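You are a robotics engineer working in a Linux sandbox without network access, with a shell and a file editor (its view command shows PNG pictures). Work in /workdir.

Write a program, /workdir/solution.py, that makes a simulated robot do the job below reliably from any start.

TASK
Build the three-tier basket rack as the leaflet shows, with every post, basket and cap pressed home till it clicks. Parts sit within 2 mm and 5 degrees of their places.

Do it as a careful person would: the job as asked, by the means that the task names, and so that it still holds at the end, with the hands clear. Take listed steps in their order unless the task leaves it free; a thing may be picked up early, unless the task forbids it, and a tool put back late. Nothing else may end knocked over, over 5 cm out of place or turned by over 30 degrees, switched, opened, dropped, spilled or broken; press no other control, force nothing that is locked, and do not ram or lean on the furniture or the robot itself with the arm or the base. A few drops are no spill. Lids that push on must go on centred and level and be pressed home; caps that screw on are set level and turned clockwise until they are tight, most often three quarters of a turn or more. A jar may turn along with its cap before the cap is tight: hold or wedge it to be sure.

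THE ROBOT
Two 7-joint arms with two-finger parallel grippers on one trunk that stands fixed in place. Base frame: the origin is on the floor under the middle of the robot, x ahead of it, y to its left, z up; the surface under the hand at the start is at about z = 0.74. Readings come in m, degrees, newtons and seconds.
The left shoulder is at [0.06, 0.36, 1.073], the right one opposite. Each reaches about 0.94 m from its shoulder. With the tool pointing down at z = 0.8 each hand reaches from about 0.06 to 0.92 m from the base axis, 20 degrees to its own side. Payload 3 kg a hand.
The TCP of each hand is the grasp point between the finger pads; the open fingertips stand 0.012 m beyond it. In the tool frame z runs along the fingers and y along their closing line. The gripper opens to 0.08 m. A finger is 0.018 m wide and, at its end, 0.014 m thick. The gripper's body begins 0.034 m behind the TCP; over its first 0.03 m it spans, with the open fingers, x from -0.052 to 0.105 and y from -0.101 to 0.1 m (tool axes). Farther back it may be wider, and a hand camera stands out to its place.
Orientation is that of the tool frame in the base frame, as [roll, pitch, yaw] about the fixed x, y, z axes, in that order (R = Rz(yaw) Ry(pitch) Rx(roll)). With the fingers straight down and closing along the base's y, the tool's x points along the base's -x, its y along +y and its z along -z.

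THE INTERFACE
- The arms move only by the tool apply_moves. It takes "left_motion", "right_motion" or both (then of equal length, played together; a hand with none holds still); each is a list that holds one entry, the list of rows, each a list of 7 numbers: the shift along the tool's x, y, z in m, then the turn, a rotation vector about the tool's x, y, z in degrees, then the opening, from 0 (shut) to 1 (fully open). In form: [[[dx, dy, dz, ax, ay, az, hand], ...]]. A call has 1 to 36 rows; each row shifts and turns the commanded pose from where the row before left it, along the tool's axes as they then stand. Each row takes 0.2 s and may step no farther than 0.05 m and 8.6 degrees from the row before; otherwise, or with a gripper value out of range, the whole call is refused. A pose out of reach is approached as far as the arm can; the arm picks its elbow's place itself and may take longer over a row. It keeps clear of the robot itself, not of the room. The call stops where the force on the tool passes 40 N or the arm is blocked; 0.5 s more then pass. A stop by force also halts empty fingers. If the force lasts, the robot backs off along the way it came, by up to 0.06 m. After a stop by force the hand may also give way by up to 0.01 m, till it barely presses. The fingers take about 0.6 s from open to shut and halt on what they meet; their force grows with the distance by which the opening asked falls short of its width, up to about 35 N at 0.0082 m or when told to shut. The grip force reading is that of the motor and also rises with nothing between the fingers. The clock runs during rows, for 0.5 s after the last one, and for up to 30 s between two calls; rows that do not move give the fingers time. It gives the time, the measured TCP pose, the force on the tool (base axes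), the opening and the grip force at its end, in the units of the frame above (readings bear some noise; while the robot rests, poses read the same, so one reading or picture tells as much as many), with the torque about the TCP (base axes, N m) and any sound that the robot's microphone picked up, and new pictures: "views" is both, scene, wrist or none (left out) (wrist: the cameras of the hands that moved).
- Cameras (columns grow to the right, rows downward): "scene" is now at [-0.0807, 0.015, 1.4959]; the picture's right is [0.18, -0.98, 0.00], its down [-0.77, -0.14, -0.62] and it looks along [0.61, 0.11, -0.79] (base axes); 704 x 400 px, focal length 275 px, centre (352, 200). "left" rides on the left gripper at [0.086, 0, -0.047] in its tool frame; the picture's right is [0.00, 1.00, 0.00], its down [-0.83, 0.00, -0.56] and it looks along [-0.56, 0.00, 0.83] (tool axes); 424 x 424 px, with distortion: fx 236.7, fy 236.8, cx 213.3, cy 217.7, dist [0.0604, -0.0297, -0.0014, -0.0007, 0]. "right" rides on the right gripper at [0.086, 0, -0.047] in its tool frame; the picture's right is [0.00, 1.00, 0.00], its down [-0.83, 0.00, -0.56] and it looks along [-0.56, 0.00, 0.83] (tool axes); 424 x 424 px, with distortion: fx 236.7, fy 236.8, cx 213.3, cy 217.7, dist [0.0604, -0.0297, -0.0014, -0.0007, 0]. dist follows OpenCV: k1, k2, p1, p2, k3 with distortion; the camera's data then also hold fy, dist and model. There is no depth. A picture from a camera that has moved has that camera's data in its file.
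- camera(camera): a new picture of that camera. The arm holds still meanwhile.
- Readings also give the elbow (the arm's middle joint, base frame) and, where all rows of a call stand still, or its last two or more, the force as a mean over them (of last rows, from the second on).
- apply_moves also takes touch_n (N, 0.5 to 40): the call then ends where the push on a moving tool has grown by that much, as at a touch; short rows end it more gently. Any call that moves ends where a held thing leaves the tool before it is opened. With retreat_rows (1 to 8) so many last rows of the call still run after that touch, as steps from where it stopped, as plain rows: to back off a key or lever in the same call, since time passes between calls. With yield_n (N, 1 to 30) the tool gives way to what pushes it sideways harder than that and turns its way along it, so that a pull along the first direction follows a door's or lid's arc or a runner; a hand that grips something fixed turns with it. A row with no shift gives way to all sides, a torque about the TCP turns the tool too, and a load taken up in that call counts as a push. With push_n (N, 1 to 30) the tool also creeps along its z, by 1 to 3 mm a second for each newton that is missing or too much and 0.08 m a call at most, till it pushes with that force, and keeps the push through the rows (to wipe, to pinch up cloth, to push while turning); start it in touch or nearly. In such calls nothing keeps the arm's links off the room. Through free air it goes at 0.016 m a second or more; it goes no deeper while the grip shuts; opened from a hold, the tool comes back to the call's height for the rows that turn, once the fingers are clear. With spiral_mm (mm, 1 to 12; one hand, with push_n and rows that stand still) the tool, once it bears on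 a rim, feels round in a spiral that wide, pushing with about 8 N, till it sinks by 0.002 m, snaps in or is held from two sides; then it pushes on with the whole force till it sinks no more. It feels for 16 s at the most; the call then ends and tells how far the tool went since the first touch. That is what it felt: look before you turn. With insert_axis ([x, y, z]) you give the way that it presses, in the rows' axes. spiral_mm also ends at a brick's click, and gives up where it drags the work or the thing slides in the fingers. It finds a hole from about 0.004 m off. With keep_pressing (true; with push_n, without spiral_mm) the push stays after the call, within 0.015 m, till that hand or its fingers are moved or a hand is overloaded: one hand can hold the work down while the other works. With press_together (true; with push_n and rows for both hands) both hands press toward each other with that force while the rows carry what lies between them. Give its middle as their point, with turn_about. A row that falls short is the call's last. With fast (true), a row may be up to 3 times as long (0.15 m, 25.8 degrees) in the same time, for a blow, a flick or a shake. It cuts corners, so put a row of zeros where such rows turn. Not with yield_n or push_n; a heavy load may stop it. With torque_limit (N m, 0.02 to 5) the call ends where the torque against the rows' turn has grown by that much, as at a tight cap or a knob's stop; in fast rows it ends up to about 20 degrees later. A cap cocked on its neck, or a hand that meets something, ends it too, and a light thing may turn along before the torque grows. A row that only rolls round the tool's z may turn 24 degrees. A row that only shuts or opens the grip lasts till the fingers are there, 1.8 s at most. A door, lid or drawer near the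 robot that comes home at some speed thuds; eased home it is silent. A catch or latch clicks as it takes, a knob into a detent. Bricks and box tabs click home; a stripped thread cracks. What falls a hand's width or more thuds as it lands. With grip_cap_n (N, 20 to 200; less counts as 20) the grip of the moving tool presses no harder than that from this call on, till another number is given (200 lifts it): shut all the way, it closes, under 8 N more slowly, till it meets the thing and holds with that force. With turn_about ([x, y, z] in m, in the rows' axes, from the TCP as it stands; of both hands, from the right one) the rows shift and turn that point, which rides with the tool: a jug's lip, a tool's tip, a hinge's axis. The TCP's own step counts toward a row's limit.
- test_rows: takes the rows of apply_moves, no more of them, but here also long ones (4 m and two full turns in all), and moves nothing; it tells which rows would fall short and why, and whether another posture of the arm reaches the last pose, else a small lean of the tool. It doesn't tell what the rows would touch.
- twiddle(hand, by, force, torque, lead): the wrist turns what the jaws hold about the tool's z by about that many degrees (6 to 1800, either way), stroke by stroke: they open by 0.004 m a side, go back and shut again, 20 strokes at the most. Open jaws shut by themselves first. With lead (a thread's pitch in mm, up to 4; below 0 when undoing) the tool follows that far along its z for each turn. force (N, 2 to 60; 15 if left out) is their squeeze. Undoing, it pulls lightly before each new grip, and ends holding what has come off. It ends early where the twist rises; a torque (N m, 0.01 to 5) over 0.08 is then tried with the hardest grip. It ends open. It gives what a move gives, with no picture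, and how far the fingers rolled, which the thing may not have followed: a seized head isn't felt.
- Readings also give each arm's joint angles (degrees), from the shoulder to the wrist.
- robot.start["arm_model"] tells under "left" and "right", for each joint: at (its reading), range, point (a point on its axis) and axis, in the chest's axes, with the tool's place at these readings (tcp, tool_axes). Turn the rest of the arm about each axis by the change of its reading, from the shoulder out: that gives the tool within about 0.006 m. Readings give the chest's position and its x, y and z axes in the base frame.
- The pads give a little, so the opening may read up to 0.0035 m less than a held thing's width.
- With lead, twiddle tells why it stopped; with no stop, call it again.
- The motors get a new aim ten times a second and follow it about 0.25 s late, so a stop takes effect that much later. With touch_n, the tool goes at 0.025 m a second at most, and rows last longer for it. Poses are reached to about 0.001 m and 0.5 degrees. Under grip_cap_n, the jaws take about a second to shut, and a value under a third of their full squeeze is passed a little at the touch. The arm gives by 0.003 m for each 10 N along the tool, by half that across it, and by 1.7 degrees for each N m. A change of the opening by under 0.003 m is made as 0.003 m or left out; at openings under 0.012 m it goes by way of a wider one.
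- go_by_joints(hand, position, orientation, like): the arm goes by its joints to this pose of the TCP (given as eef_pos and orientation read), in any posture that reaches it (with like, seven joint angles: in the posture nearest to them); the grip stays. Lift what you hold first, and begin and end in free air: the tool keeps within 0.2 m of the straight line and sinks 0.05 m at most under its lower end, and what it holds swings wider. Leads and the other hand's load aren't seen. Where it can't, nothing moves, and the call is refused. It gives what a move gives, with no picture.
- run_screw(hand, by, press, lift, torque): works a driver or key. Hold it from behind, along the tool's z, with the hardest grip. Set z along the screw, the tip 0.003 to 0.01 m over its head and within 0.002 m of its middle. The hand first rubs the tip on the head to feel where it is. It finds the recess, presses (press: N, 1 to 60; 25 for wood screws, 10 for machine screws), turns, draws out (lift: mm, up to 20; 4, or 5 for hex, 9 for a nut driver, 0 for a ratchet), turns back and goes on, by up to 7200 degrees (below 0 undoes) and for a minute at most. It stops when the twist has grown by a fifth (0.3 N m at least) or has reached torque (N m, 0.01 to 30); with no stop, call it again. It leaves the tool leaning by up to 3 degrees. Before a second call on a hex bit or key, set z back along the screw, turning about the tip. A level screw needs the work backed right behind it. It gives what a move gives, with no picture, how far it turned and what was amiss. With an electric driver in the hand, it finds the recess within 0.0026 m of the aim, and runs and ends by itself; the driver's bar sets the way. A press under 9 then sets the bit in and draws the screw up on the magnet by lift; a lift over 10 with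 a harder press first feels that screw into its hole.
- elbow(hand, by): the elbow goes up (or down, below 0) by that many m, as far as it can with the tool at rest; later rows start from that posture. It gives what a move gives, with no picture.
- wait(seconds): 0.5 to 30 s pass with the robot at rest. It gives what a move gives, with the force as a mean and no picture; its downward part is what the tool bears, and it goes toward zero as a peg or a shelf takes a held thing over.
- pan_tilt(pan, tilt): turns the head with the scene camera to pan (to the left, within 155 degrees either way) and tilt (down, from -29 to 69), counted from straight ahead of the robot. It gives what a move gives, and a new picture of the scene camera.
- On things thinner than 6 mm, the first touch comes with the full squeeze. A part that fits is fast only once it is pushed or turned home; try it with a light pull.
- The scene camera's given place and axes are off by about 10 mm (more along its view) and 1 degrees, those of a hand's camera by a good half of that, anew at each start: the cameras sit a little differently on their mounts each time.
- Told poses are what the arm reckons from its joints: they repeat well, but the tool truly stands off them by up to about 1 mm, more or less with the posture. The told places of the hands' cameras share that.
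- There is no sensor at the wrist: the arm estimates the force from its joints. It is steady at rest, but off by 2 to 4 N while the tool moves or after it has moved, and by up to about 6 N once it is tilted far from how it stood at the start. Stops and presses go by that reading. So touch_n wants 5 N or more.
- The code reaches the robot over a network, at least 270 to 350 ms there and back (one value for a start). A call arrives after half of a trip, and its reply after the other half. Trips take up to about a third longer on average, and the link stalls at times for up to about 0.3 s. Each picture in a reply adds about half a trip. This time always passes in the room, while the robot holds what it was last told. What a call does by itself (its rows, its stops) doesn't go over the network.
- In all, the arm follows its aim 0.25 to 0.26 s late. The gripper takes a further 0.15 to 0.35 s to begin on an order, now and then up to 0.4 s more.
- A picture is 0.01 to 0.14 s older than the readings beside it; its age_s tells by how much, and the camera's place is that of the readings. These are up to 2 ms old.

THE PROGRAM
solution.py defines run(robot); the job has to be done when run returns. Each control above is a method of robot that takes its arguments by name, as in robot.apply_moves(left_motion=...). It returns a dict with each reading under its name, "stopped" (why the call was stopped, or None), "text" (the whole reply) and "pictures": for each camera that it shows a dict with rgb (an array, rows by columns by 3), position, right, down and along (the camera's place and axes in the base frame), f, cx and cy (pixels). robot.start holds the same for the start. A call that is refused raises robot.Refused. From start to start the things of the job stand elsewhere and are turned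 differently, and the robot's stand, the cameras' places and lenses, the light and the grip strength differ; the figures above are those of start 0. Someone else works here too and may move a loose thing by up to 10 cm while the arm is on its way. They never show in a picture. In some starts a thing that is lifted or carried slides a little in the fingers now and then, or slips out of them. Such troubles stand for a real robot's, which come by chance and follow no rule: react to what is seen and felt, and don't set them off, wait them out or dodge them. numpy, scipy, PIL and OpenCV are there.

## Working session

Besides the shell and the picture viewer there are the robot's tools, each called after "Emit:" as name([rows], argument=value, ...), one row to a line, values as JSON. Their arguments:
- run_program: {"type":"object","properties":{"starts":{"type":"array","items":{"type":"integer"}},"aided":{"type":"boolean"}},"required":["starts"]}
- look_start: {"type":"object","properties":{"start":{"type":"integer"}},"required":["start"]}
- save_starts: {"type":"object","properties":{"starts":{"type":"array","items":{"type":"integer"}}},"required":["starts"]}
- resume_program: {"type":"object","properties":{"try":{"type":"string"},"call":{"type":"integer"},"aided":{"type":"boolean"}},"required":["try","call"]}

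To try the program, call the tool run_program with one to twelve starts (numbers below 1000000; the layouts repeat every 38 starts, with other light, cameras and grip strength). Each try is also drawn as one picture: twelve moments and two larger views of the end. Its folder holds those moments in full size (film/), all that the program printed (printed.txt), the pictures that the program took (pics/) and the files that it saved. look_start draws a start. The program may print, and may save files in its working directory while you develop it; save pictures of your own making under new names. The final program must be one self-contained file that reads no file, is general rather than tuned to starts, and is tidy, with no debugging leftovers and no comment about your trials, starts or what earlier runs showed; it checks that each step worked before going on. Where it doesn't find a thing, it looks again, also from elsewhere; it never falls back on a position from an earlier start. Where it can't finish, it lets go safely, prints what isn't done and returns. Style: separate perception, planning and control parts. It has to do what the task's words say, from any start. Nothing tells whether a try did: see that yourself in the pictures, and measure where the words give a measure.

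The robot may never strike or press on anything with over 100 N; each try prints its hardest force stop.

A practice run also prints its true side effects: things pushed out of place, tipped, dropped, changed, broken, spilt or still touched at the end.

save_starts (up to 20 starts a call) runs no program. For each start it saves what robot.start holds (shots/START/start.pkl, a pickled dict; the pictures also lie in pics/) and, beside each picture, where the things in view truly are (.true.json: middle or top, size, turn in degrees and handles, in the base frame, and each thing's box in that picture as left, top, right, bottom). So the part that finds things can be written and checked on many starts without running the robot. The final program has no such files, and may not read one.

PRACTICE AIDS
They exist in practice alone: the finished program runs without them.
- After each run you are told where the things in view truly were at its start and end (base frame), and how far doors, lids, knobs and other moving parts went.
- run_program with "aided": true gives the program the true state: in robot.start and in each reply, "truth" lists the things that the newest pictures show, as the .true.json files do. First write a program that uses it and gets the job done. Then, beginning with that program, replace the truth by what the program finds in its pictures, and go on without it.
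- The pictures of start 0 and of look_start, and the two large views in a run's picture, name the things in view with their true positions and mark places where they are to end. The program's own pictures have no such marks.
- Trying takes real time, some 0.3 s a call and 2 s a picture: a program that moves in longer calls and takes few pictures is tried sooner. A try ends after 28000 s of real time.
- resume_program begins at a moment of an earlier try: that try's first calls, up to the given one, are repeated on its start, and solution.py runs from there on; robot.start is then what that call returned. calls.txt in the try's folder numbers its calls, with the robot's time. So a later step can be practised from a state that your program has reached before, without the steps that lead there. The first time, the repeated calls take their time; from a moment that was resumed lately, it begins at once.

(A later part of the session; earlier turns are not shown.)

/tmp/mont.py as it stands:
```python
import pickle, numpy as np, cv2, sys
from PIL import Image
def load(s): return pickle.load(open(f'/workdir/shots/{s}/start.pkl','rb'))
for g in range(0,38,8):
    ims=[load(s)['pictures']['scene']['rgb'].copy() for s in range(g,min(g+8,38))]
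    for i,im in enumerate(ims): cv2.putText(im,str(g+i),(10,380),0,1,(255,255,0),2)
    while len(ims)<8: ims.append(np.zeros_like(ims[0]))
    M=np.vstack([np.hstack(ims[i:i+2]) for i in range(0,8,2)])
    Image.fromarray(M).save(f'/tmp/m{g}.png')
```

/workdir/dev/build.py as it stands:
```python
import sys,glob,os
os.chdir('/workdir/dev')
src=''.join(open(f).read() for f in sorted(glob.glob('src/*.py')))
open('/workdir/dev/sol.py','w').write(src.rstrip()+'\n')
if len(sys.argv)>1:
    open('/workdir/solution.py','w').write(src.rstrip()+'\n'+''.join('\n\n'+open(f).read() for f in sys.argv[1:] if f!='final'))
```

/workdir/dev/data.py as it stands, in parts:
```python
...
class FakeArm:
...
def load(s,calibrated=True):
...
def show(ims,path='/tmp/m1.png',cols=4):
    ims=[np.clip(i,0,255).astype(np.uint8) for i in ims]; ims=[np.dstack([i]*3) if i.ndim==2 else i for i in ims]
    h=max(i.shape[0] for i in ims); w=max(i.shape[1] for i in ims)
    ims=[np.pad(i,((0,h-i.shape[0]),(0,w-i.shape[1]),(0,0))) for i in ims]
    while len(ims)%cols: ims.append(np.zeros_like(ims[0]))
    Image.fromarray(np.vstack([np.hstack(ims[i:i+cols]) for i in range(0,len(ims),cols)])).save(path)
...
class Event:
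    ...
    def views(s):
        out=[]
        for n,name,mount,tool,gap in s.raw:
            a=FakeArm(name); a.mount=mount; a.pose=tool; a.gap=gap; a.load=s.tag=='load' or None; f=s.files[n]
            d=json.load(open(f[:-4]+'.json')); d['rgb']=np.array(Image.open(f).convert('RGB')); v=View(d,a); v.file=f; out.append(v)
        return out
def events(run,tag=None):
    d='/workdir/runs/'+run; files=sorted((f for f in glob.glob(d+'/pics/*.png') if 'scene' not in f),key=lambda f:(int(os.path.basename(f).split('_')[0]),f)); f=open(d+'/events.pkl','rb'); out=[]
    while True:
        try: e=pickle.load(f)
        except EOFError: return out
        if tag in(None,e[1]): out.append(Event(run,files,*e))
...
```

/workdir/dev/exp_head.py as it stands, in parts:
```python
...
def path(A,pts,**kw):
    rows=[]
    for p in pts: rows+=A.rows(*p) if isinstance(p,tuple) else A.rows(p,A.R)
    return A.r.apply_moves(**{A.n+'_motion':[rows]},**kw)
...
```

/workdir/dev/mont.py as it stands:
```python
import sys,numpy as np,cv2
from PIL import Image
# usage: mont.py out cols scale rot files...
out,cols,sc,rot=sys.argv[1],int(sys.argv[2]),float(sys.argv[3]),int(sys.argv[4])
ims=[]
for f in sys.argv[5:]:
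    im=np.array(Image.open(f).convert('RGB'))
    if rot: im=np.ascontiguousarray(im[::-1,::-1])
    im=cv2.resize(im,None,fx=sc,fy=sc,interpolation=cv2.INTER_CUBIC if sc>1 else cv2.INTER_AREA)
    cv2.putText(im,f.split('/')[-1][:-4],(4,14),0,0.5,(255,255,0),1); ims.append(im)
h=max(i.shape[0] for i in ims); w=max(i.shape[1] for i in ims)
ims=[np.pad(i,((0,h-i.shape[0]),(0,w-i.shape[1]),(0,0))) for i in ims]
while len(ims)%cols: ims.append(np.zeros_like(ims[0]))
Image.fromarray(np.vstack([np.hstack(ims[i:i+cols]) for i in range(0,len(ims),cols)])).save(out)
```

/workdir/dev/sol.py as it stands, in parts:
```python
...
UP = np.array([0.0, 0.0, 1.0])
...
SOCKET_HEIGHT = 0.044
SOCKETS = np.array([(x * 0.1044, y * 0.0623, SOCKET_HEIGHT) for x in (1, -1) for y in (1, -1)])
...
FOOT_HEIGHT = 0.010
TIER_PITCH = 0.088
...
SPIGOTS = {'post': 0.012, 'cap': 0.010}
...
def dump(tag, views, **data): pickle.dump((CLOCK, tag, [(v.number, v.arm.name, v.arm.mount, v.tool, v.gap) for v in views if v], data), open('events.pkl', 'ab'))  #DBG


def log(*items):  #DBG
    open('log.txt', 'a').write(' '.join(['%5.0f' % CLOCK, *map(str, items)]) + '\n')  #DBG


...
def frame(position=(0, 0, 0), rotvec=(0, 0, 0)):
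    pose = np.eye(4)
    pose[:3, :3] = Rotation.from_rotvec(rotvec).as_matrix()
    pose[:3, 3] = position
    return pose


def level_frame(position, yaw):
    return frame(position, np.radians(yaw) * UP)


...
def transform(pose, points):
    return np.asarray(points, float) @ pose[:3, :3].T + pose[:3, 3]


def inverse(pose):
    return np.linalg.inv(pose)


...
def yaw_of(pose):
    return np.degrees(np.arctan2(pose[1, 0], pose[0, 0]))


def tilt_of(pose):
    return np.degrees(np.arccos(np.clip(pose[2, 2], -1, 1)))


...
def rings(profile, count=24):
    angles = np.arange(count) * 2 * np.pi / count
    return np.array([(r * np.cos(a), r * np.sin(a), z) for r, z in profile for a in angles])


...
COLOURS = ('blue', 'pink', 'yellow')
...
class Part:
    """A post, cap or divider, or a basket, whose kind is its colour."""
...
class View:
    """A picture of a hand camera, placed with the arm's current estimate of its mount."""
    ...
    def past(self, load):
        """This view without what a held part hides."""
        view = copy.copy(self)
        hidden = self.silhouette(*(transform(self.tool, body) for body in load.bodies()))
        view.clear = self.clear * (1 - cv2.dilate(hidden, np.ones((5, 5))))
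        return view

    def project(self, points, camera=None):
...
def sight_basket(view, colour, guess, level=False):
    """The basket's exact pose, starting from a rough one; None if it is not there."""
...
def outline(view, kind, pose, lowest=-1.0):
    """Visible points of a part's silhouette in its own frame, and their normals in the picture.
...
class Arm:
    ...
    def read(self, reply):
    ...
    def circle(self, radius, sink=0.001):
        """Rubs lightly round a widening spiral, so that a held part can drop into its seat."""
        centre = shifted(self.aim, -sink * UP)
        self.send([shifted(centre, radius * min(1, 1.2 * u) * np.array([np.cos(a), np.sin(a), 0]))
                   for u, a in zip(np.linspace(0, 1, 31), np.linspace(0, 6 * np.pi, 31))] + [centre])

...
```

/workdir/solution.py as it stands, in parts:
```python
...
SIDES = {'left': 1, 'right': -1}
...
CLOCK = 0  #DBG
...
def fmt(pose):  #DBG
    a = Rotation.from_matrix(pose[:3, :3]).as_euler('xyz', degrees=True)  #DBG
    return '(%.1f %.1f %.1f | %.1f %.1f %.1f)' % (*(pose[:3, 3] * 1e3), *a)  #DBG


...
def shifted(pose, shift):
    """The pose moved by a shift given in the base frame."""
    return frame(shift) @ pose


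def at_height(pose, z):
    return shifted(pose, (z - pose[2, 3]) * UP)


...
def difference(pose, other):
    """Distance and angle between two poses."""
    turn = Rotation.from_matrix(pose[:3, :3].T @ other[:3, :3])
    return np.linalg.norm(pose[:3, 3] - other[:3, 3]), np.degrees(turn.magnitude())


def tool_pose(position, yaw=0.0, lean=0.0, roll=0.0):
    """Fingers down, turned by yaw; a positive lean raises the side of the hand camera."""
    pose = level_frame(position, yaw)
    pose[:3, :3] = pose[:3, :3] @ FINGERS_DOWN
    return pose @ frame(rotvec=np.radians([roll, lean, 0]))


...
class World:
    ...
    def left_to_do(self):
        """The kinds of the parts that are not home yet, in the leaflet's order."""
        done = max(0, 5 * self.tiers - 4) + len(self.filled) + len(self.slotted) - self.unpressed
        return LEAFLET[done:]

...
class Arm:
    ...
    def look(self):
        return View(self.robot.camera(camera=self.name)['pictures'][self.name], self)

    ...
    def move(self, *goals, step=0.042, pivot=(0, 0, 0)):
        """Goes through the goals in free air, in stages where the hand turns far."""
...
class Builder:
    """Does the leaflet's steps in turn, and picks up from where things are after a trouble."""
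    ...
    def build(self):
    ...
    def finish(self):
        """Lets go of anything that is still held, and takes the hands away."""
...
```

View /tmp/m1.png

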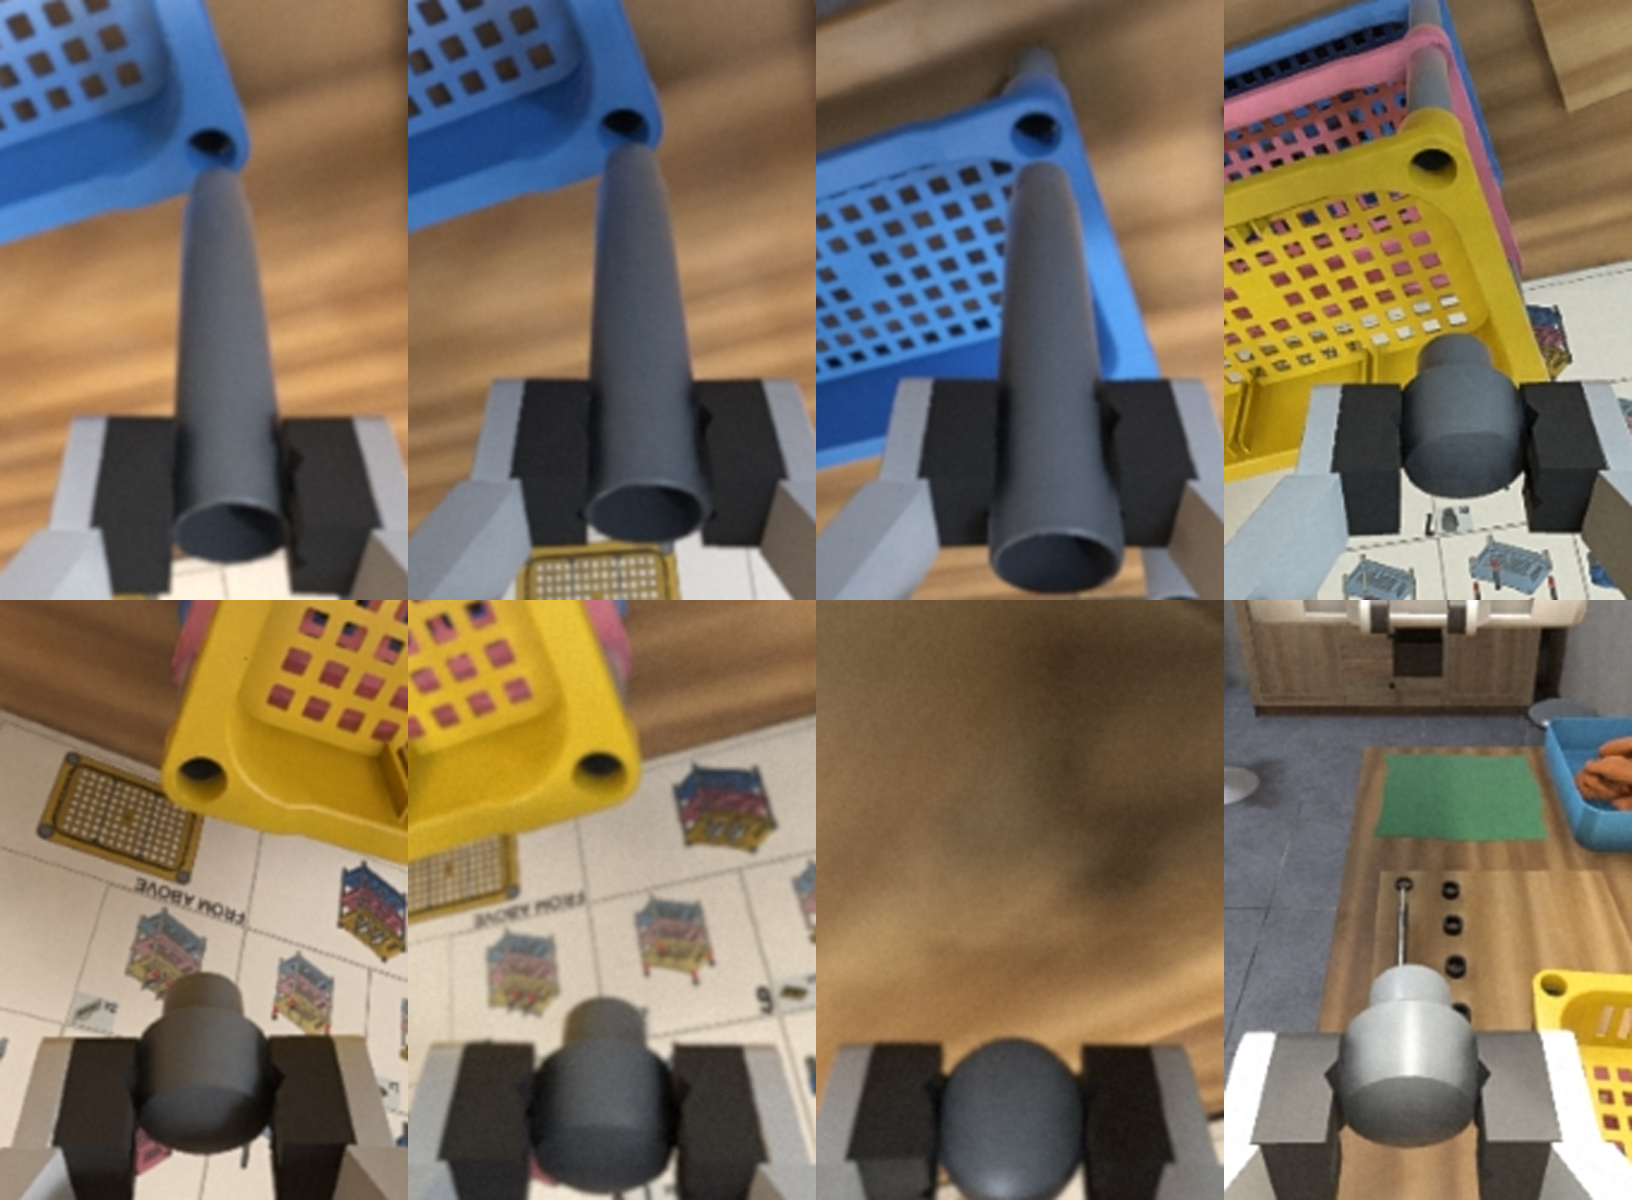

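```bash
cd /workdir/dev; cat > /tmp/a.py <<'EOF'
import glob,re
for d in sorted(glob.glob('/workdir/runs/02[34]*')):
    out={}
    for l in open(d+'/log.txt'):
        w=l.split()
        if len(w)>2 and w[1]=='fit': k=w[2] if w[2] in('post','cap','divider') else 'basket'; out.setdefault(k,[]).append([])
        if len(w)>2 and w[1]=='poke': out[k][-1].append(w[4])
        if len(w)>2 and w[1]=='press' and w[2]!='basket': out[k][-1].append('>'+w[5])
    print(d[-11:])
    for k,v in out.items(): print('  ',k[:4],' | '.join(' '.join(x) for x in v if x))
EOF
python3 /tmp/a.py
```

```text
/023_start0
   bask 2.1 | 10.8 10.9 2.3
   post 0.7 >-0.4 | 2.4 >1.6 | 1.9 >0.9 | 1.2 >0.1 | 13.3 2.8 >1.4 | 1.6 >0.4 | 12.6 1.9 >0.7 | 0.9 >-0.1
   cap 1.8 >0.4 | 2.4 >1.2 | 2.9 >1.6 | 3.5 >2.0
   divi -1.1 | -0.5
/023_start1
   bask 10.1 2.6 | 10.8 10.9 10.8 | 11.0 2.8
   post -0.1 >-1.6 | 10.1 -0.6 >-1.7 | 9.6 -1.0 >-2.2 | 10.2 0.0 >-1.1 | 10.3 10.3 10.3 10.3 10.1 10.2 10.2 10.2 10.3 | 10.8 10.7 0.0 >-1.0 | 9.0 -1.5 >-2.8 | 0.7 >-0.6 | -0.0 >-1.1
   cap 10.1 1.5 >0.4 | -0.7 >-1.8
023_start23
   bask 
   post 1.4 >0.1 | 1.2 >-0.0 | 11.8 1.2 >0.3 | 12.0 1.7 >0.6
/023_start4
   bask 
   post -3.6 >-24.5 >-26.8 | -3.8 >-27.9 >-63.0 | -3.6 >-34.0 >-64.5 | -3.1 >-33.8 >-64.2
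/024_start1
   bask 10.8 2.2 | 10.3 9.2 2.1
   post 0.4 >-0.7 | 1.1 >-0.3 | 9.9 10.0 10.0 10.1 10.1 10.1 10.2 10.4 10.4 | 9.9 -0.6 >-1.8 | 11.1 0.6 >-0.7 | -0.0 >-1.0 | 1.8 >0.6 | 10.0 -0.4 >-1.8 | 1.1 >-0.2
   cap 8.0 -0.2 >-1.4 | 1.4 >0.3 | 6.9 6.6 -1.8 >-2.9 | 1.2 >0.1
   divi 15.4 15.0 14.9
024_start11
   bask 10.0 1.7 | 9.7 2.1
   post 2.1 >1.0 | 10.3 0.1 >-1.3 | 1.5 >0.3 | 12.1 1.7 >0.4 | 13.4 13.5 13.6 1.7 >0.6 | 10.5 0.2 >-1.1 | 2.1 >1.0 | 12.4 12.4 12.4 13.1 2.5 >1.4
   cap 10.4 10.4 10.4 10.4 2.0 >0.8 | 0.2 >-0.8 | 0.1 >-1.0 | 1.0 >-0.2
   divi 19.0 3.4 2.3 | 14.1 -1.5 | 18.6 18.3 18.2 23.6 21.4 17.5 9.1 7.8 5.7
024_start23
   bask 3.3 | 2.9
   post 1.6 >0.6 | 1.2 >0.0 | 1.6 >0.7 | 12.3 1.9 >0.6 | 3.0 >1.5 | 2.2 >1.2 | 2.0 >0.7 | 11.9 11.9 11.9 | 1.9 >0.5
   cap 10.2 1.9 >0.0 | 2.5 >1.1 | 1.9 >-0.7 | 2.6 >0.3
   divi 22.1 21.6 21.2
/024_start4
   bask 10.0 2.1 | 2.1
   post 2.5 >1.5 | 0.8 >-0.4 | 2.6 >1.4 | 11.2 0.8 >-0.4 | 3.4 >2.3 | 2.7 >1.8 | 2.0 >0.9 | 1.9 >0.5
   cap 1.3 >0.1 | 2.9 >1.6 | 9.6 0.9 >-0.4
/024_start6
   bask 2.9 | 2.0
   post 2.3 >1.3 | 12.0 1.3 >0.1 | 16.1 5.6 >4.3 | 12.2 1.6 >0.5 | 1.8 >0.6 | 1.8 >0.7 | 11.8 1.2 >0.2 | 2.0 >1.1
   cap 1.8 >0.3 | 2.6 >1.2 | 2.2 >1.0 | 1.6 >0.5
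   divi -0.3 | -0.7
/024_start7
   bask 
   post 15.8 15.7 15.7 15.9 15.9 15.9 16.2 16.2 16.2
```

```bash
cd /workdir/dev; cat > /tmp/a.py <<'EOF'
import glob,re,numpy as np
num=lambda l:[float(x) for x in re.findall(r'-?\d+\.?\d*',l)]
for d in sorted(glob.glob('/workdir/runs/02[34]*')):
    rows=[];table=None;tiers=0
    for l in open(d+'/log.txt'):
        w=l.split()
        if len(w)<3: continue
        if w[1]=='survey': table=float(w[w.index('table')+1])*1e3
        if w[1]=='fit': k=w[2]; first=None; last=None
        if w[1]=='held' and '->' in l:
            a,b=l.split('(',1)[1].split('->'); first=first or num(a)[2]; last=num(b)[2]
        if w[1]=='rack': rz=num(l.split('(')[1])[2]
        if w[1]=='press' and w[2]!='basket' and abs(float(w[5]))<8:
            dr=(rz-table-10+44)%88-44; dh=(last-first) if first else 0; h=float(w[5])
            rows.append((k[0],dr,dh,h,h+dr+dh))
    if rows:
        print(d[-11:],table)
        for i,n in enumerate(['rack dz','held dz','final','final raw']): print('   %-10s'%n,' '.join('%5.1f'%r[i+1] for r in rows),' sd %.2f'%np.std([r[i+1] for r in rows if r[0]=='p']))
EOF
python3 /tmp/a.py
```

```text
/023_start0 739.9
   rack dz      0.1  -1.3  -0.3   0.4  -1.3   0.0  -0.5   0.1   0.9   0.3  -0.3  -0.7  sd 0.60
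   held dz      0.1  -0.2  -0.4   0.0  -0.1  -0.1   0.0  -0.1   0.0   0.0   0.2  -0.1  sd 0.14
   final       -0.4   1.6   0.9   0.1   1.4   0.4   0.7  -0.1   0.4   1.2   1.6   2.0  sd 0.66
   final raw   -0.2   0.1   0.2   0.5   0.0   0.3   0.2  -0.1   1.3   1.5   1.5   1.2  sd 0.21
/023_start1 739.6
   rack dz      0.9   1.3   1.8   1.5   1.1   2.1   0.9   1.5   1.6   2.3  sd 0.40
   held dz      0.0  -0.1  -0.1  -0.2   0.0  -0.2  -0.6  -0.2  -0.2  -0.1  sd 0.18
   final       -1.6  -1.7  -2.2  -1.1  -1.0  -2.8  -0.6  -1.1   0.4  -1.8  sd 0.67
   final raw   -0.7  -0.5  -0.5   0.2   0.1  -0.9  -0.3   0.2   1.8   0.4  sd 0.40
023_start23 739.9
   rack dz      0.1   0.4   0.0  -0.1  sd 0.19
   held dz     -0.2  -0.3  -0.1  -0.4  sd 0.11
   final        0.1  -0.0   0.3   0.6  sd 0.23
   final raw    0.0   0.1   0.2   0.1  sd 0.07
/024_start1 739.7
   rack dz      1.1   1.1   1.5   1.6   1.1   1.0   1.5   1.3   2.2   2.0   2.4   1.9  sd 0.22
   held dz     -0.6  -1.2  -0.1  -1.0  -0.2  -1.4   0.1  -0.9  -0.4  -0.4   0.9  -0.2  sd 0.51
   final       -0.7  -0.3  -1.8  -0.7  -1.0   0.6  -1.8  -0.2  -1.4   0.3  -2.9   0.1  sd 0.76
   final raw   -0.2  -0.4  -0.4  -0.1  -0.1   0.2  -0.2   0.2   0.4   1.9   0.4   1.8  sd 0.22
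024_start11 739.9
   rack dz     -0.6   1.2   0.5  -0.2   0.2   1.7  -0.4  -0.9   0.4   1.6   2.1   1.1  sd 0.84
   held dz     -0.3  -0.5  -0.7  -0.2  -0.5  -0.3  -0.5  -0.5  -0.3  -0.1   0.0   0.1  sd 0.15
   final        1.0  -1.3   0.3   0.4   0.6  -1.1   1.0   1.4   0.8  -0.8  -1.0  -0.2  sd 0.92
   final raw    0.1  -0.6   0.1   0.0   0.3   0.3   0.1   0.0   0.9   0.7   1.1   1.0  sd 0.26
024_start23 740.0
   rack dz     -0.3   0.7  -0.5  -0.1  -1.2  -1.0  -0.3  -0.1   1.2   0.0   0.7   0.0  sd 0.55
   held dz      6.1  -0.6   0.0  -0.5  -0.4  -0.2  -0.2   0.1  -0.1  -0.3   0.0   0.0  sd 2.11
   final        0.6   0.0   0.7   0.6   1.5   1.2   0.7   0.5   0.0   1.1  -0.7   0.3  sd 0.42
   final raw    6.4   0.1   0.2  -0.0  -0.1   0.0   0.2   0.5   1.1   0.8   0.0   0.3  sd 2.08
/024_start4 740.3
   rack dz     -1.1   1.1  -1.0   0.8  -1.9  -1.3  -0.3  -0.1   1.0  -0.3   1.1  sd 0.98
   held dz     -0.4  -0.9  -0.5  -0.4  -0.2  -0.1  -0.6  -0.7  -0.2  -0.1  -0.2  sd 0.24
   final        1.5  -0.4   1.4  -0.4   2.3   1.8   0.9   0.5   0.1   1.6  -0.4  sd 0.93
   final raw    0.0  -0.2  -0.1   0.0   0.2   0.4   0.0  -0.3   0.9   1.2   0.5  sd 0.21
/024_start6 740.3
   rack dz     -0.9   0.1   0.1  -0.4  -0.1  -0.1   0.4  -0.3   0.6  -0.1   0.1   0.7  sd 0.37
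   held dz      0.1  -0.4   0.1  -0.2  -0.1   0.0  -0.3  -0.6   0.0   0.1  -0.2  -0.1  sd 0.23
   final        1.3   0.1   4.3   0.5   0.6   0.7   0.2   1.1   0.3   1.2   1.0   0.5  sd 1.27
   final raw    0.5  -0.2   4.5  -0.1   0.4   0.6   0.3   0.2   0.9   1.2   0.9   1.1  sd 1.43
```

```bash
cd /workdir/dev; cat > pokes.py <<'EOF'
"""First pokes of plug-in attempts: (run, kind, load event, rack event, seat index, tool at poke, entered, final raw)."""
from data import *
import re
num=lambda l:[float(x) for x in re.findall(r'-?\d+\.?\d*',l)]
def attempts(pattern):
    out=[]
    for d in sorted(glob.glob('/workdir/runs/'+pattern)):
        run=os.path.basename(d); ev=events(run); L=open(d+'/log.txt').read().splitlines(); pend=None
        racks=[e for e in ev if e.tag=='rack' and e.result is not None]; loads=[e for e in ev if e.tag=='load']; n=-1; k=None; prior=None
        for l in L:
            w=l.split()
            if len(w)<3: continue
            if w[1]=='fit': k=w[2]; prior=None
            if w[1]=='rack': n+=1; pend=racks[n]
            if w[1]=='poke' and pend is not None and k in SPIGOTS:
                ld=[e for e in loads if e.raw[0][0]==pend.raw[0][0]][0]; held=ld.result if ld.result is not None else ld.part.pose
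                prior=ld.part.pose if prior is None else prior
                tool=pend.raw[0][3]; tip=transform(tool,held[:3,3]); s=np.argmin(np.linalg.norm((transform(pend.result,SOCKETS)-tip)[:,:2],axis=1))
                seat=pend.result@frame(SOCKETS[s]-SPIGOTS[k]*UP); seat=seat@level_frame((0,0,0),yaw_of(inverse(seat)@tool@held))
                x=num(l.split('(')[1].split(')')[0]); off=frame(np.array(x[:3])/1e3,Rotation.from_euler('xyz',x[3:],degrees=True).as_rotvec())
                out.append(dict(run=run,kind=k,load=ld,rack=pend,socket=s,tool=seat@off@inverse(held),entered=x[2]<6,prior=prior,held=held,h=x[2]))
                pend=None
    return out
EOF
cat > /tmp/a.py <<'EOF'
from pokes import *
A=[a for a in attempts('02[34]*') if a['run']!='023_start4' and a['run']!='024_start7']
rows=[]
for a in A:
    v=a['rack'].views[0]; e=a['rack']; k=a['kind']; col=COLOURS[e.tiers-1]
    vv=v.past(Part(k,a['held']))
    s=sight_basket(vv,col,e.result,level=False)
    table=[x for x in events(a['run'],'survey')][-1].world.table
    a['free']=s.pose if s else e.result; a['level']=e.result; a['nom']=table+FOOT_HEIGHT+(e.tiers-1)*TIER_PITCH
    a['cam']=v.camera; a['vtool']=v.tool; a['file']=v.file; a['raw']=e.raw; a['tiers']=e.tiers; a['clock']=e.clock
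    del a['load'],a['rack']
pickle.dump(A,open('/tmp/A.pkl','wb')); print(len(A),np.mean([a['entered'] for a in A]))
EOF
time ./py -W ignore /tmp/a.py
cat > /tmp/b.py <<'EOF'
from data import *
from scipy.stats import ncx2
A=pickle.load(open('/tmp/A.pkl','rb'))
def rate(name,errs):
    errs=np.array(errs)*1e3; ok=np.array([a['entered'] for a in A])
    def nll(p):
        s=abs(p[0]); d=np.linalg.norm(errs-p[2:],axis=1); P=np.clip(ncx2.cdf((p[1]/s)**2,2,(d/s)**2),.01,.99); return -np.sum(np.log(np.where(ok,P,1-P)))
    r=minimize(nll,[.5,.9,0,0],method='Nelder-Mead'); print('%-22s nll %.1f sigma %.2f R %.2f bias %.2f %.2f'%(name,r.fun,*r.x)); return errs
def err(a,sock,tip):
    return (a['tool'][:3,:3].T@(transform(a['tool'],tip)-sock))[:2]
def slide(p,cam,z,d=None):
    d=p-cam if d is None else d; return p+d*(z-p[2])/d[2]
def tipfix(a):
    c=transform(inverse(a['vtool']),a['cam'][:3,3]); t=a['held'][:3,3]; z=a['prior'][2,3]+(0.0011 if a['kind']=='cap' else 0)
    return t if abs(t[2]-z)>.003 else slide(t,c,z)
if __name__=='__main__':
  for r in('level','free'):
    S=[transform(a[r],SOCKETS[a['socket']]) for a in A]
    rate(r,[err(a,s,a['held'][:3,3]) for a,s in zip(A,S)])
    rate(r+' prior tip',[err(a,s,a['prior'][:3,3]) for a,s in zip(A,S)])
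    rate(r+' ray',[err(a,slide(s,a['cam'][:3,3],a['nom']+SOCKET_HEIGHT),tipfix(a)) for a,s in zip(A,S)])
    rate(r+' axis',[err(a,slide(s,None,a['nom']+SOCKET_HEIGHT,a['cam'][:3,2]),tipfix(a)) for a,s in zip(A,S)])
    print('   sock dz sd',np.std([s[2]-a['nom']-SOCKET_HEIGHT for a,s in zip(A,S)])*1e3,'tilt',np.mean([tilt_of(a[r]) for a in A]))
EOF
./py /tmp/b.py
```

```text
95 0.6
level                  nll 54.6 sigma 0.40 R 0.81 bias -0.47 -0.16
level prior tip        nll 46.6 sigma 0.85 R 1.90 bias -0.12 0.16
level ray              nll 47.3 sigma 0.52 R 1.26 bias -1.16 -0.31
level axis             nll 57.6 sigma 1.33 R 274345.73 bias -164498.31 219558.28
   sock dz sd 0.9724826653046109 tilt 2.972126963281064e-07
free                   nll 52.1 sigma 0.56 R 1.13 bias -0.56 -0.23
free prior tip         nll 45.8 sigma 1.02 R 2.13 bias -0.17 0.24
free ray               nll 46.8 sigma 0.55 R 1.23 bias -1.10 -0.21
free axis              nll 47.6 sigma 0.59 R 1.29 bias -1.09 -0.14
   sock dz sd 1.2313169033932936 tilt 0.4690147899964328
real	0m15.052s
user	0m12.865s
sys	0m0.996s
scipy/_lib/array_api_extra/_lib/_funcs.py:160: RuntimeWarning: Error in function boost::math::tgamma<d>(%1%,%1%): Series evaluation exceeded %1% iterations, giving up now.
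  temp1 = f1(*(arr[cond] for arr in args))
scipy/_lib/array_api_extra/_lib/_funcs.py:160: RuntimeWarning: Error in function cdf(non_central_chi_squared_distribution<d>, %1%): Series did not converge, closest value was %1%
  temp1 = f1(*(arr[cond] for arr in args))
```

```bash
cd /workdir/dev; cat > plot.py <<'EOF'
import numpy as np,cv2
def scatter(errs,ok,title,marks=None,R=4):
    im=np.full((400,400,3),255,np.uint8); s=200/R
    for i in range(-R,R+1):
        c=(200,200,200) if i else (120,120,120); cv2.line(im,(int(200+i*s),0),(int(200+i*s),399),c); cv2.line(im,(0,int(200+i*s)),(399,int(200+i*s)),c)
    for i,(e,o) in enumerate(zip(errs,ok)):
        p=(int(200+e[0]*s),int(200-e[1]*s)); c=(0,160,0) if o else (230,0,0)
        cv2.circle(im,p,4,c,-1 if marks is None or not marks[i] else 1)
    cv2.putText(im,title,(5,18),0,.55,(0,0,0),1); return im
EOF
cat > /tmp/c.py <<'EOF'
import sys; sys.path.insert(0,'/tmp')
from b import *
from plot import scatter
ok=[a['entered'] for a in A]; cap=[a['kind']=='cap' for a in A]; ims=[]
for r in('level','free'):
    S=[transform(a[r],SOCKETS[a['socket']]) for a in A]; S2=[slide(s,a['cam'][:3,3],a['nom']+SOCKET_HEIGHT) for a,s in zip(A,S)]
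    ims.append(scatter([1e3*err(a,s,a['held'][:3,3]) for a,s in zip(A,S)],ok,r,cap))
    ims.append(scatter([1e3*err(a,s,a['prior'][:3,3]) for a,s in zip(A,S)],ok,r+' prior tip',cap))
    ims.append(scatter([1e3*err(a,s,tipfix(a)) for a,s in zip(A,S2)],ok,r+' ray',cap))
    ims.append(scatter([1e3*err(a,s,a['prior'][:3,3]) for a,s in zip(A,S2)],ok,r+' ray prior tip',cap))
show(ims)
EOF
./py -W ignore /tmp/c.py
```

```text
(no output)
```

View /tmp/m1.png

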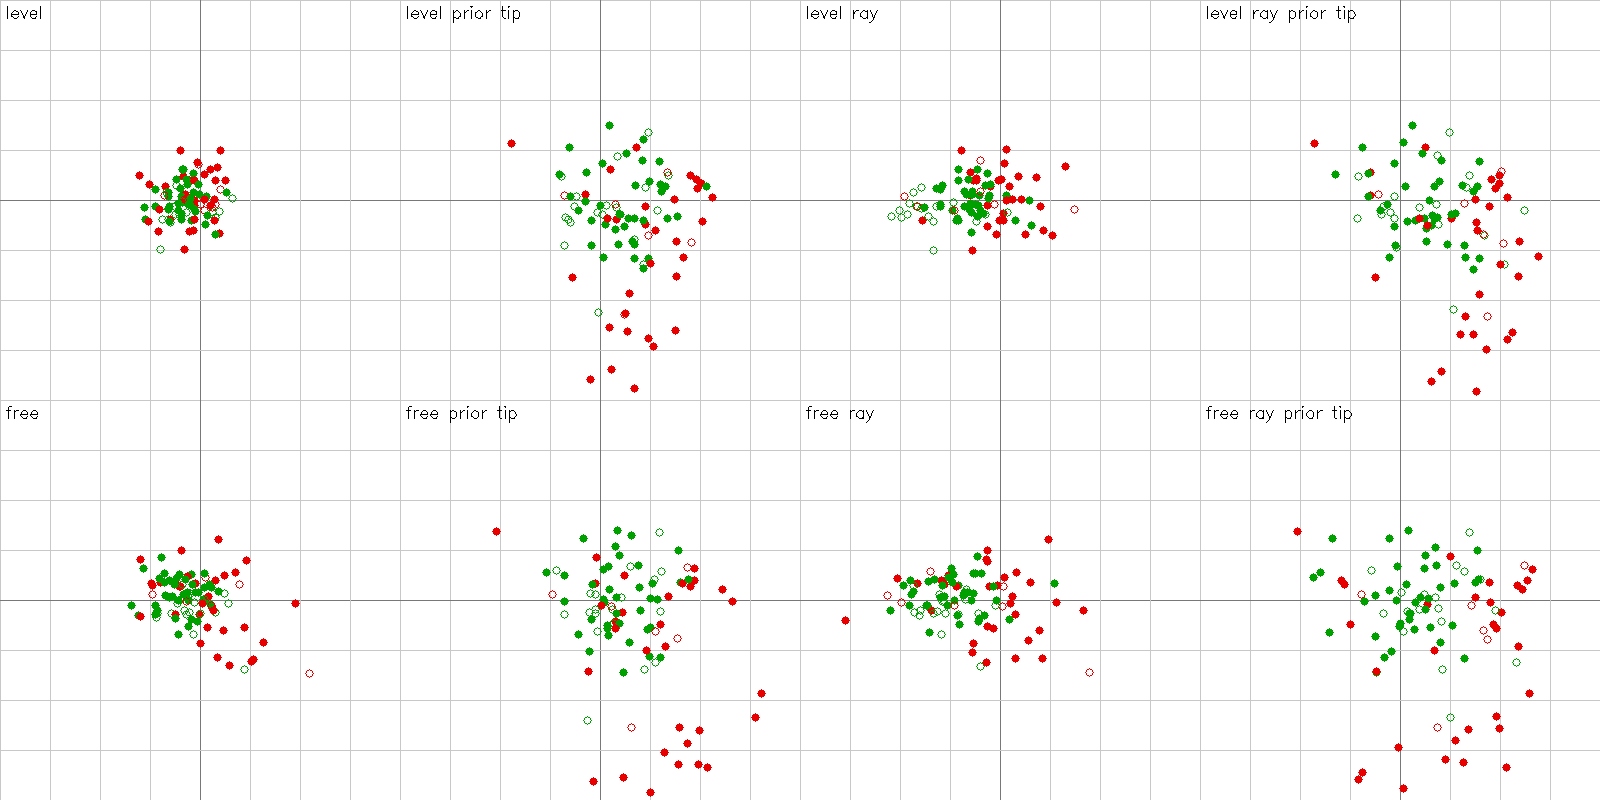

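```bash
cd /workdir/dev; cat >> pokes.py <<'EOF'
def view_of(a):
    n,name,mount,tool,gap=a['raw'][0]; r=FakeArm(name); r.mount=mount; r.pose=tool; r.gap=gap; r.load=True; f=a['file']
    d=json.load(open(f[:-4]+'.json')); d['rgb']=np.array(Image.open(f).convert('RGB')); return View(d,r)
def dots(im,pix,origin,scale,colour):
    for p in pix: cv2.circle(im,tuple(np.round((p-origin+.5)*scale-.5).astype(int)),1,colour,-1)
EOF
cat > /tmp/c.py <<'EOF'
from pokes import *
A=pickle.load(open('/tmp/A.pkl','rb')); ims=[]
P=[a for a in A if a['kind']=='post']
for a in P[::6][:12]:
    v=view_of(a); c=v.project(transform(a['level'],SOCKETS[a['socket']])); o=np.round(c).astype(int)-[22,14]; S=6
    im=cv2.resize(v.rgb.astype(np.uint8)[o[1]:o[1]+64,o[0]:o[0]+44],None,fx=S,fy=S,interpolation=cv2.INTER_CUBIC)
    dots(im,v.project(transform(a['level'],rings([(.0078,0)],16)+SOCKETS[a['socket']])),o,S,(0,255,0))
    pose=v.tool@a['held']; dots(im,v.project(transform(pose,outline(v,'post',pose)[0])),o,S,(255,0,0))
    cv2.putText(im,'%s %s'%(a['run'][-3:],a['entered']),(3,14),0,.5,(255,255,255),1); ims.append(im)
show(ims,cols=6)
EOF
./py -W ignore /tmp/c.py
```

```text
(no output)
```

View /tmp/m1.png

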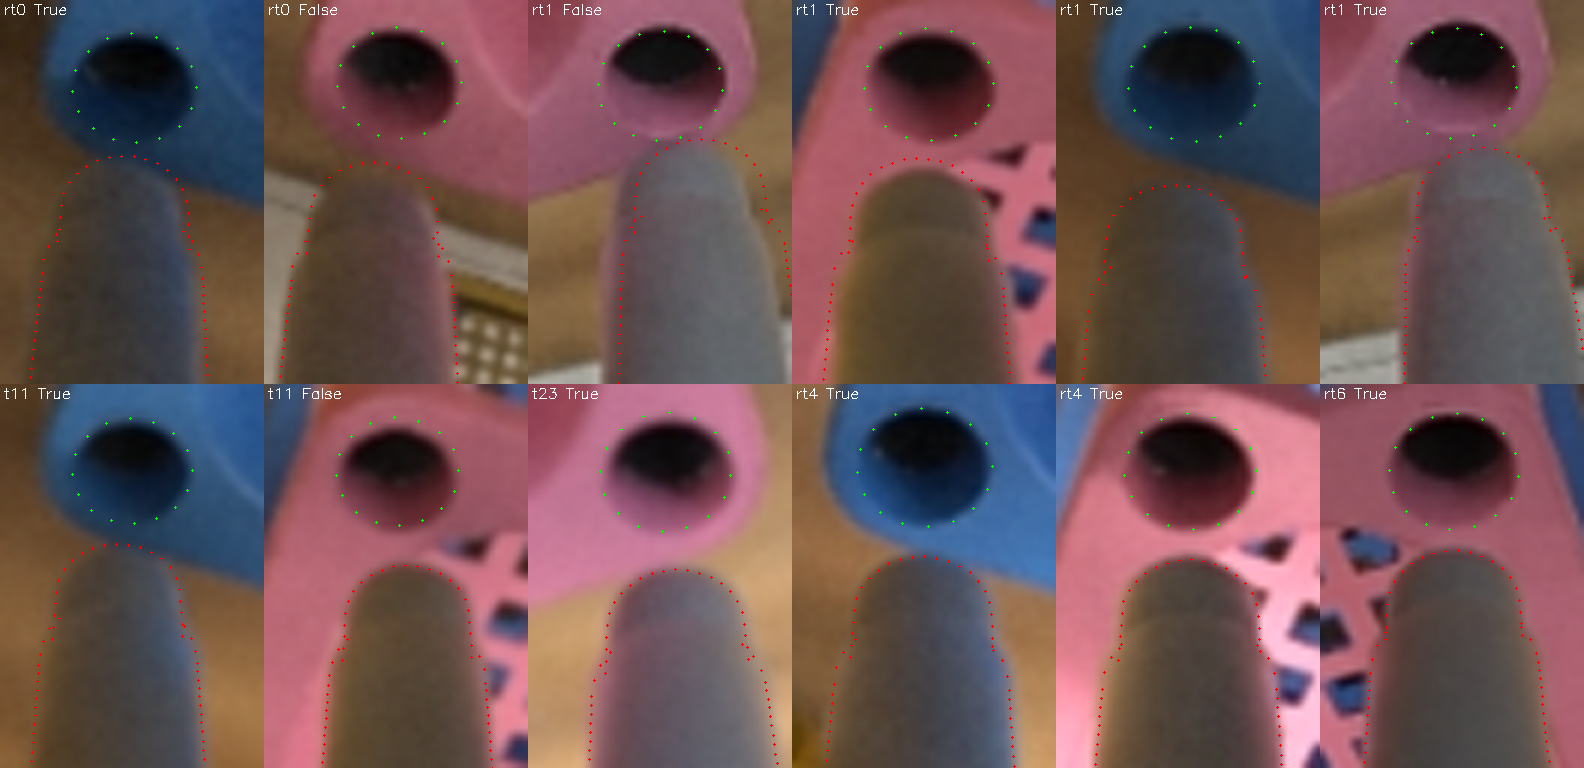

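```bash
cd /workdir/dev; ./lg 024_start23 755 830; ./lg 024_start1 820 880; awk '$0 ~ /7[5-9][0-9]\.|80[0-9]\./' /workdir/runs/024_start23/calls.txt | cut -c1-110 | tail -32
```

```text
756 locate divider (654.0 348.0 749.0 | 0 0 92.0) -> (655.9 346.1 749.1 | 0.5 0.1 92.8)
756 grasp left fit 0.17 [-87. 0. 0.] 0.192
761 locate divider (655.9 346.1 749.1 | 0.5 0.1 92.8) -> (655.0 346.0 749.1 | 0.4 0.1 93.0)
768 grip divider 0018 [-2.9, 1.0, 0.4]
769 fit divider left
775 held 0.94 (0.2 -0.3 46.5 | -179.7 0.1 0.1) -> (1.3 -0.1 46.6 | 179.6 0.1 -0.3)
775 rack 93 (648.6 42.8 926.8 | 0 0 -90.2)
783 poke (-0.8 0.6 22.1 | 0.1 0.1 0.2) [-1.2, 0.6, 0.1]
791 poke (-0.4 1.0 21.6 | 0.1 0 0.2) [-1.2, 0.5, 0.7]
800 poke (-1.2 1.1 21.2 | 0.1 0.1 0.2) [-1.9, 0.1, -0.2]
803 held 0.74 (1.3 -0.1 46.6 | 179.6 0.1 -0.3) -> (1.3 0.1 46.6 | 179.3 0.1 -0.4)
803 TROUBLE
805 fit divider left
807 held 0.76 (1.3 0.1 46.6 | 179.3 0.1 -0.4) -> (1.3 -0.1 46.6 | 179.1 0 -0.4)
807 TROUBLE
809 put aside left (655.2 347.1 749.0 | -0.8 0.2 93.5) [-87. -0. 0.]
811 heard thud
814 off 6.1 0.2 (655.4 346.0 807.6 | -179.9 0.2 93.1) [-2.4, 31.4, 3.9, 116.3, -3.7, 32.4, -82.8]
816 down at (-3.8 1.3 -13.7 | 0.3 0.1 -0.1)
826 off 2.3 0.2 (420.0 503.5 1120.0 | 180.0 0 180.0) [-16.8, -30.4, -4.0, 141.1, -2.2, 69.2, -19.6]
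820 locate divider (432.6 297.2 748.8 | 0.1 0.1 94.0) -> (434.0 297.3 748.8 | 0.1 0.1 93.8)
827 grip divider 0018 [-0.5, -0.8, 1.9]
829 fit divider left
834 held 0.97 (0.0 -0.5 46.6 | -179.8 0 -0.1) -> (-0.8 2.3 46.4 | -179.3 -0.1 0)
834 rack 88 (637.9 0.5 926.6 | 0 0 91.6)
843 poke (0.3 -0.3 15.4 | 0.1 -0.1 0.2) [0.2, -1.9, 1.4]
851 poke (-0.3 0.2 15.0 | 0.1 -0.1 0.1) [-0.4, -0.4, 1.0]
860 poke (-0.1 0 14.9 | 0.1 -0.1 0.1) [-1.2, -1.2, 0.6]
863 held 0.95 (-0.8 2.3 46.4 | -179.3 -0.1 0) -> (-1.1 2.2 46.3 | -179.1 -0.1 0)
863 TROUBLE
865 fit divider left
867 held 0.91 (-1.1 2.2 46.3 | -179.1 -0.1 0) -> (-1.1 2.2 46.2 | -179.0 -0.1 -0.1)
867 TROUBLE
869 fit divider left
871 held 0.9 (-1.1 2.2 46.2 | -179.0 -0.1 -0.1) -> (-1.0 2.2 46.1 | -179.0 -0.1 0)
871 TROUBLE
873 put aside left (436.8 296.5 749.3 | 0.9 0.2 93.7) [-86. -0. -0.]
386 751.0 s apply_moves
387 752.6 s apply_moves
388 755.7 s apply_moves
389 756.1 s camera
390 758.7 s apply_moves
391 761.1 s apply_moves
392 761.5 s camera
393 762.9 s apply_moves
394 765.8 s apply_moves
395 767.6 s apply_moves
396 769.3 s apply_moves
397 772.8 s apply_moves
398 775.3 s apply_moves
399 775.6 s camera
400 777.4 s apply_moves
401 779.0 s apply_moves
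402 782.6 s apply_moves
403 789.8 s apply_moves
404 791.4 s apply_moves
405 798.6 s apply_moves
406 800.2 s apply_moves
407 801.7 s apply_moves
408 803.0 s apply_moves
409 803.3 s camera
410 805.2 s apply_moves
411 806.7 s apply_moves
412 807.0 s camera
413 808.9 s apply_moves
```

```bash
cd /workdir/dev; cat > resume.py <<'EOF'
"""resume.py RUN CLOCK [experiment.py] [call]: writes a solution.py that takes up the state dumped last before CLOCK."""
import sys,pickle,base64,subprocess,zlib
run,clock=sys.argv[1],float(sys.argv[2]); f=open(f'/workdir/runs/{run}/events.pkl','rb'); best=None
while True:
    try: e=pickle.load(f)
    except EOFError: break
    if e[1]=='state' and e[0]<=clock+.6: best=e
calls=[l.split() for l in open(f'/workdir/runs/{run}/calls.txt') if l[0].isdigit() or l.lstrip()[:1].isdigit()]
call=min((c for c in calls if c[3]!='camera'),key=lambda c:abs(float(c[1])-best[0]))
body=open(sys.argv[3]).read() if len(sys.argv)>3 and sys.argv[3]!='-' else 'def experiment(b, robot):\n    b.build(); b.finish(); print("left", b.world.left_to_do())\n'
open('/tmp/tail.py','w').write(f'''import base64,zlib
STATE=pickle.loads(zlib.decompress(base64.b64decode("{base64.b64encode(zlib.compress(pickle.dumps(best[3]))).decode()}")))
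def unplain(x):
    if isinstance(x,list): return [unplain(i) for i in x]
    if isinstance(x,tuple) and len(x)==2 and x[0] in('World','Part'):
        cls={{'World':World,'Part':Part}}[x[0]]; return cls(**{{k:unplain(v) for k,v in x[1].items() if k in cls.__dataclass_fields__}})
    return x
{body}
def run(robot):
    robot.start.setdefault('pictures',{{}})
    b=Builder(robot); b.world=unplain(STATE['world']); b.surveyed=STATE['surveyed']; b.calibrated=set(SIDES); b.surveys=1; b.first_views=[]
    for n,(mount,load,gap,aim,opening) in STATE['arms'].items():
        a=b.arms[n]; a.mount,a.load,a.held_gap,a.opening=mount,unplain(load),gap,opening; a.taken_at=shifted(aim,-.025*UP)
        if difference(aim,a.pose)[0]<.002: a.aim=aim
    experiment(b,robot)
''')
subprocess.run(['python3','/workdir/dev/build.py','/tmp/tail.py'])
print('state at',best[0],'-> call',call[:4])
EOF
cat > /tmp/e.py <<'EOF'
def experiment(b, robot):
    L,R=b.arms['left'],b.arms['right']; w=b.world
    print(fmt(L.pose))
    L.look()
    for yaw,pos,lean in ((90,(0,-.15,.12),-15),(60,(-.06,-.17,.10),10),(120,(.06,-.17,.10),10)):
        R.opening=.08
        goal=tool_pose(w.rack[:3,3]+pos,yaw,lean)
        R.move(at_height(goal,1.15),goal); R.look()
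EOF
python3 resume.py 024_start23 770 /tmp/e.py
```

```text
state at 769.3 -> call ['396', '769.3', 's', 'apply_moves']
```

Emit:
resume_program(try="024_start23", call=402)

```text
start 23: the program ran to its end; ended at 796 s after 8 calls; force stops 0; side effects: rack divider is still touched; picture: runs/025_start23/film.png
truly, at the start (base frame, m): footed blue basket middle [0.705, 0.075, 0.767], turned -13.0 degrees; white basket divider middle [0.655, 0.347, 0.774], turned -87.0 degrees; white basket divider middle [0.63, -0.262, 0.774], turned -91.0 degrees; pink basket middle [0.855, 0.332, 0.772], turned 92.0 degrees; yellow basket middle [0.89, -0.23, 0.772], turned 2.0 degrees; grey post middle [0.708, 0.439, 0.793], turned 93.0 degrees; grey post middle [0.711, 0.38, 0.793], turned 93.0 degrees; grey post middle [0.715, 0.32, 0.793], turned 93.0 degrees; grey post middle [0.718, 0.26, 0.793], turned 93.0 degrees; grey post middle [0.689, -0.173, 0.793], turned 89.0 degrees; grey post middle [0.688, -0.233, 0.793], turned 89.0 degrees; grey post middle [0.687, -0.293, 0.793], turned 89.0 degrees; grey post middle [0.686, -0.353, 0.793], turned 89.0 degrees; grey dome cap middle [0.589, 0.478, 0.752], turned 130.0 degrees; grey dome cap middle [0.587, 0.364, 0.752], turned 161.0 degrees; grey dome cap middle [0.666, -0.06, 0.752], turned 41.0 degrees
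truly, at the end (base frame, m): footed blue basket middle [0.646, 0.043, 0.767], turned -90.0 degrees; white basket divider middle [0.65, 0.076, 0.969], turned 0.0 degrees; white basket divider middle [0.63, -0.262, 0.774], turned -91.0 degrees; pink basket middle [0.646, 0.043, 0.859], turned 90.0 degrees; yellow basket middle [0.646, 0.043, 0.947], turned -90.0 degrees; grey post middle [0.709, 0.146, 0.914], turned 103.0 degrees; grey post middle [0.585, 0.147, 0.914], turned 73.0 degrees; grey post middle [0.585, 0.147, 0.826], turned 103.0 degrees; grey post middle [0.709, 0.146, 0.826], turned 103.0 degrees; grey post middle [0.708, -0.062, 0.826], turned 154.0 degrees; grey post middle [0.584, -0.061, 0.826], turned 109.0 degrees; grey post middle [0.584, -0.061, 0.914], turned 108.0 degrees; grey post middle [0.708, -0.062, 0.914], turned 153.0 degrees; grey dome cap middle [0.709, 0.146, 0.972], turned 109.0 degrees; grey dome cap middle [0.585, 0.147, 0.972], turned 141.0 degrees; grey dome cap middle [0.708, -0.062, 0.972], turned 105.0 degrees
(650.6 76.5 997.0 | -179.5 0.2 179.8)
```

```bash
cd /workdir/dev; python3 mont.py 2>&1 | head -3; python3 - <<'EOF'
import glob,numpy as np
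from PIL import Image
fs=sorted(f for f in glob.glob('/workdir/runs/025_start23/pics/*.png') if 'scene' not in f)[-4:]
print(fs)
ims=[Image.open(f).convert('RGB').resize((848,848),Image.BICUBIC) for f in fs]
m=Image.new('RGB',(1696,1696))
for i,im in enumerate(ims): m.paste(im,(i%2*848,i//2*848))
m.save('/tmp/m1.png')
EOF
```

```text
Traceback (most recent call last):
  File "/workdir/dev/mont.py", line 4, in <module>
    out,cols,sc,rot=sys.argv[1],int(sys.argv[2]),float(sys.argv[3]),int(sys.argv[4])
['/workdir/runs/025_start23/pics/455_left.png', '/workdir/runs/025_start23/pics/458_right.png', '/workdir/runs/025_start23/pics/460_right.png', '/workdir/runs/025_start23/pics/462_right.png']
```

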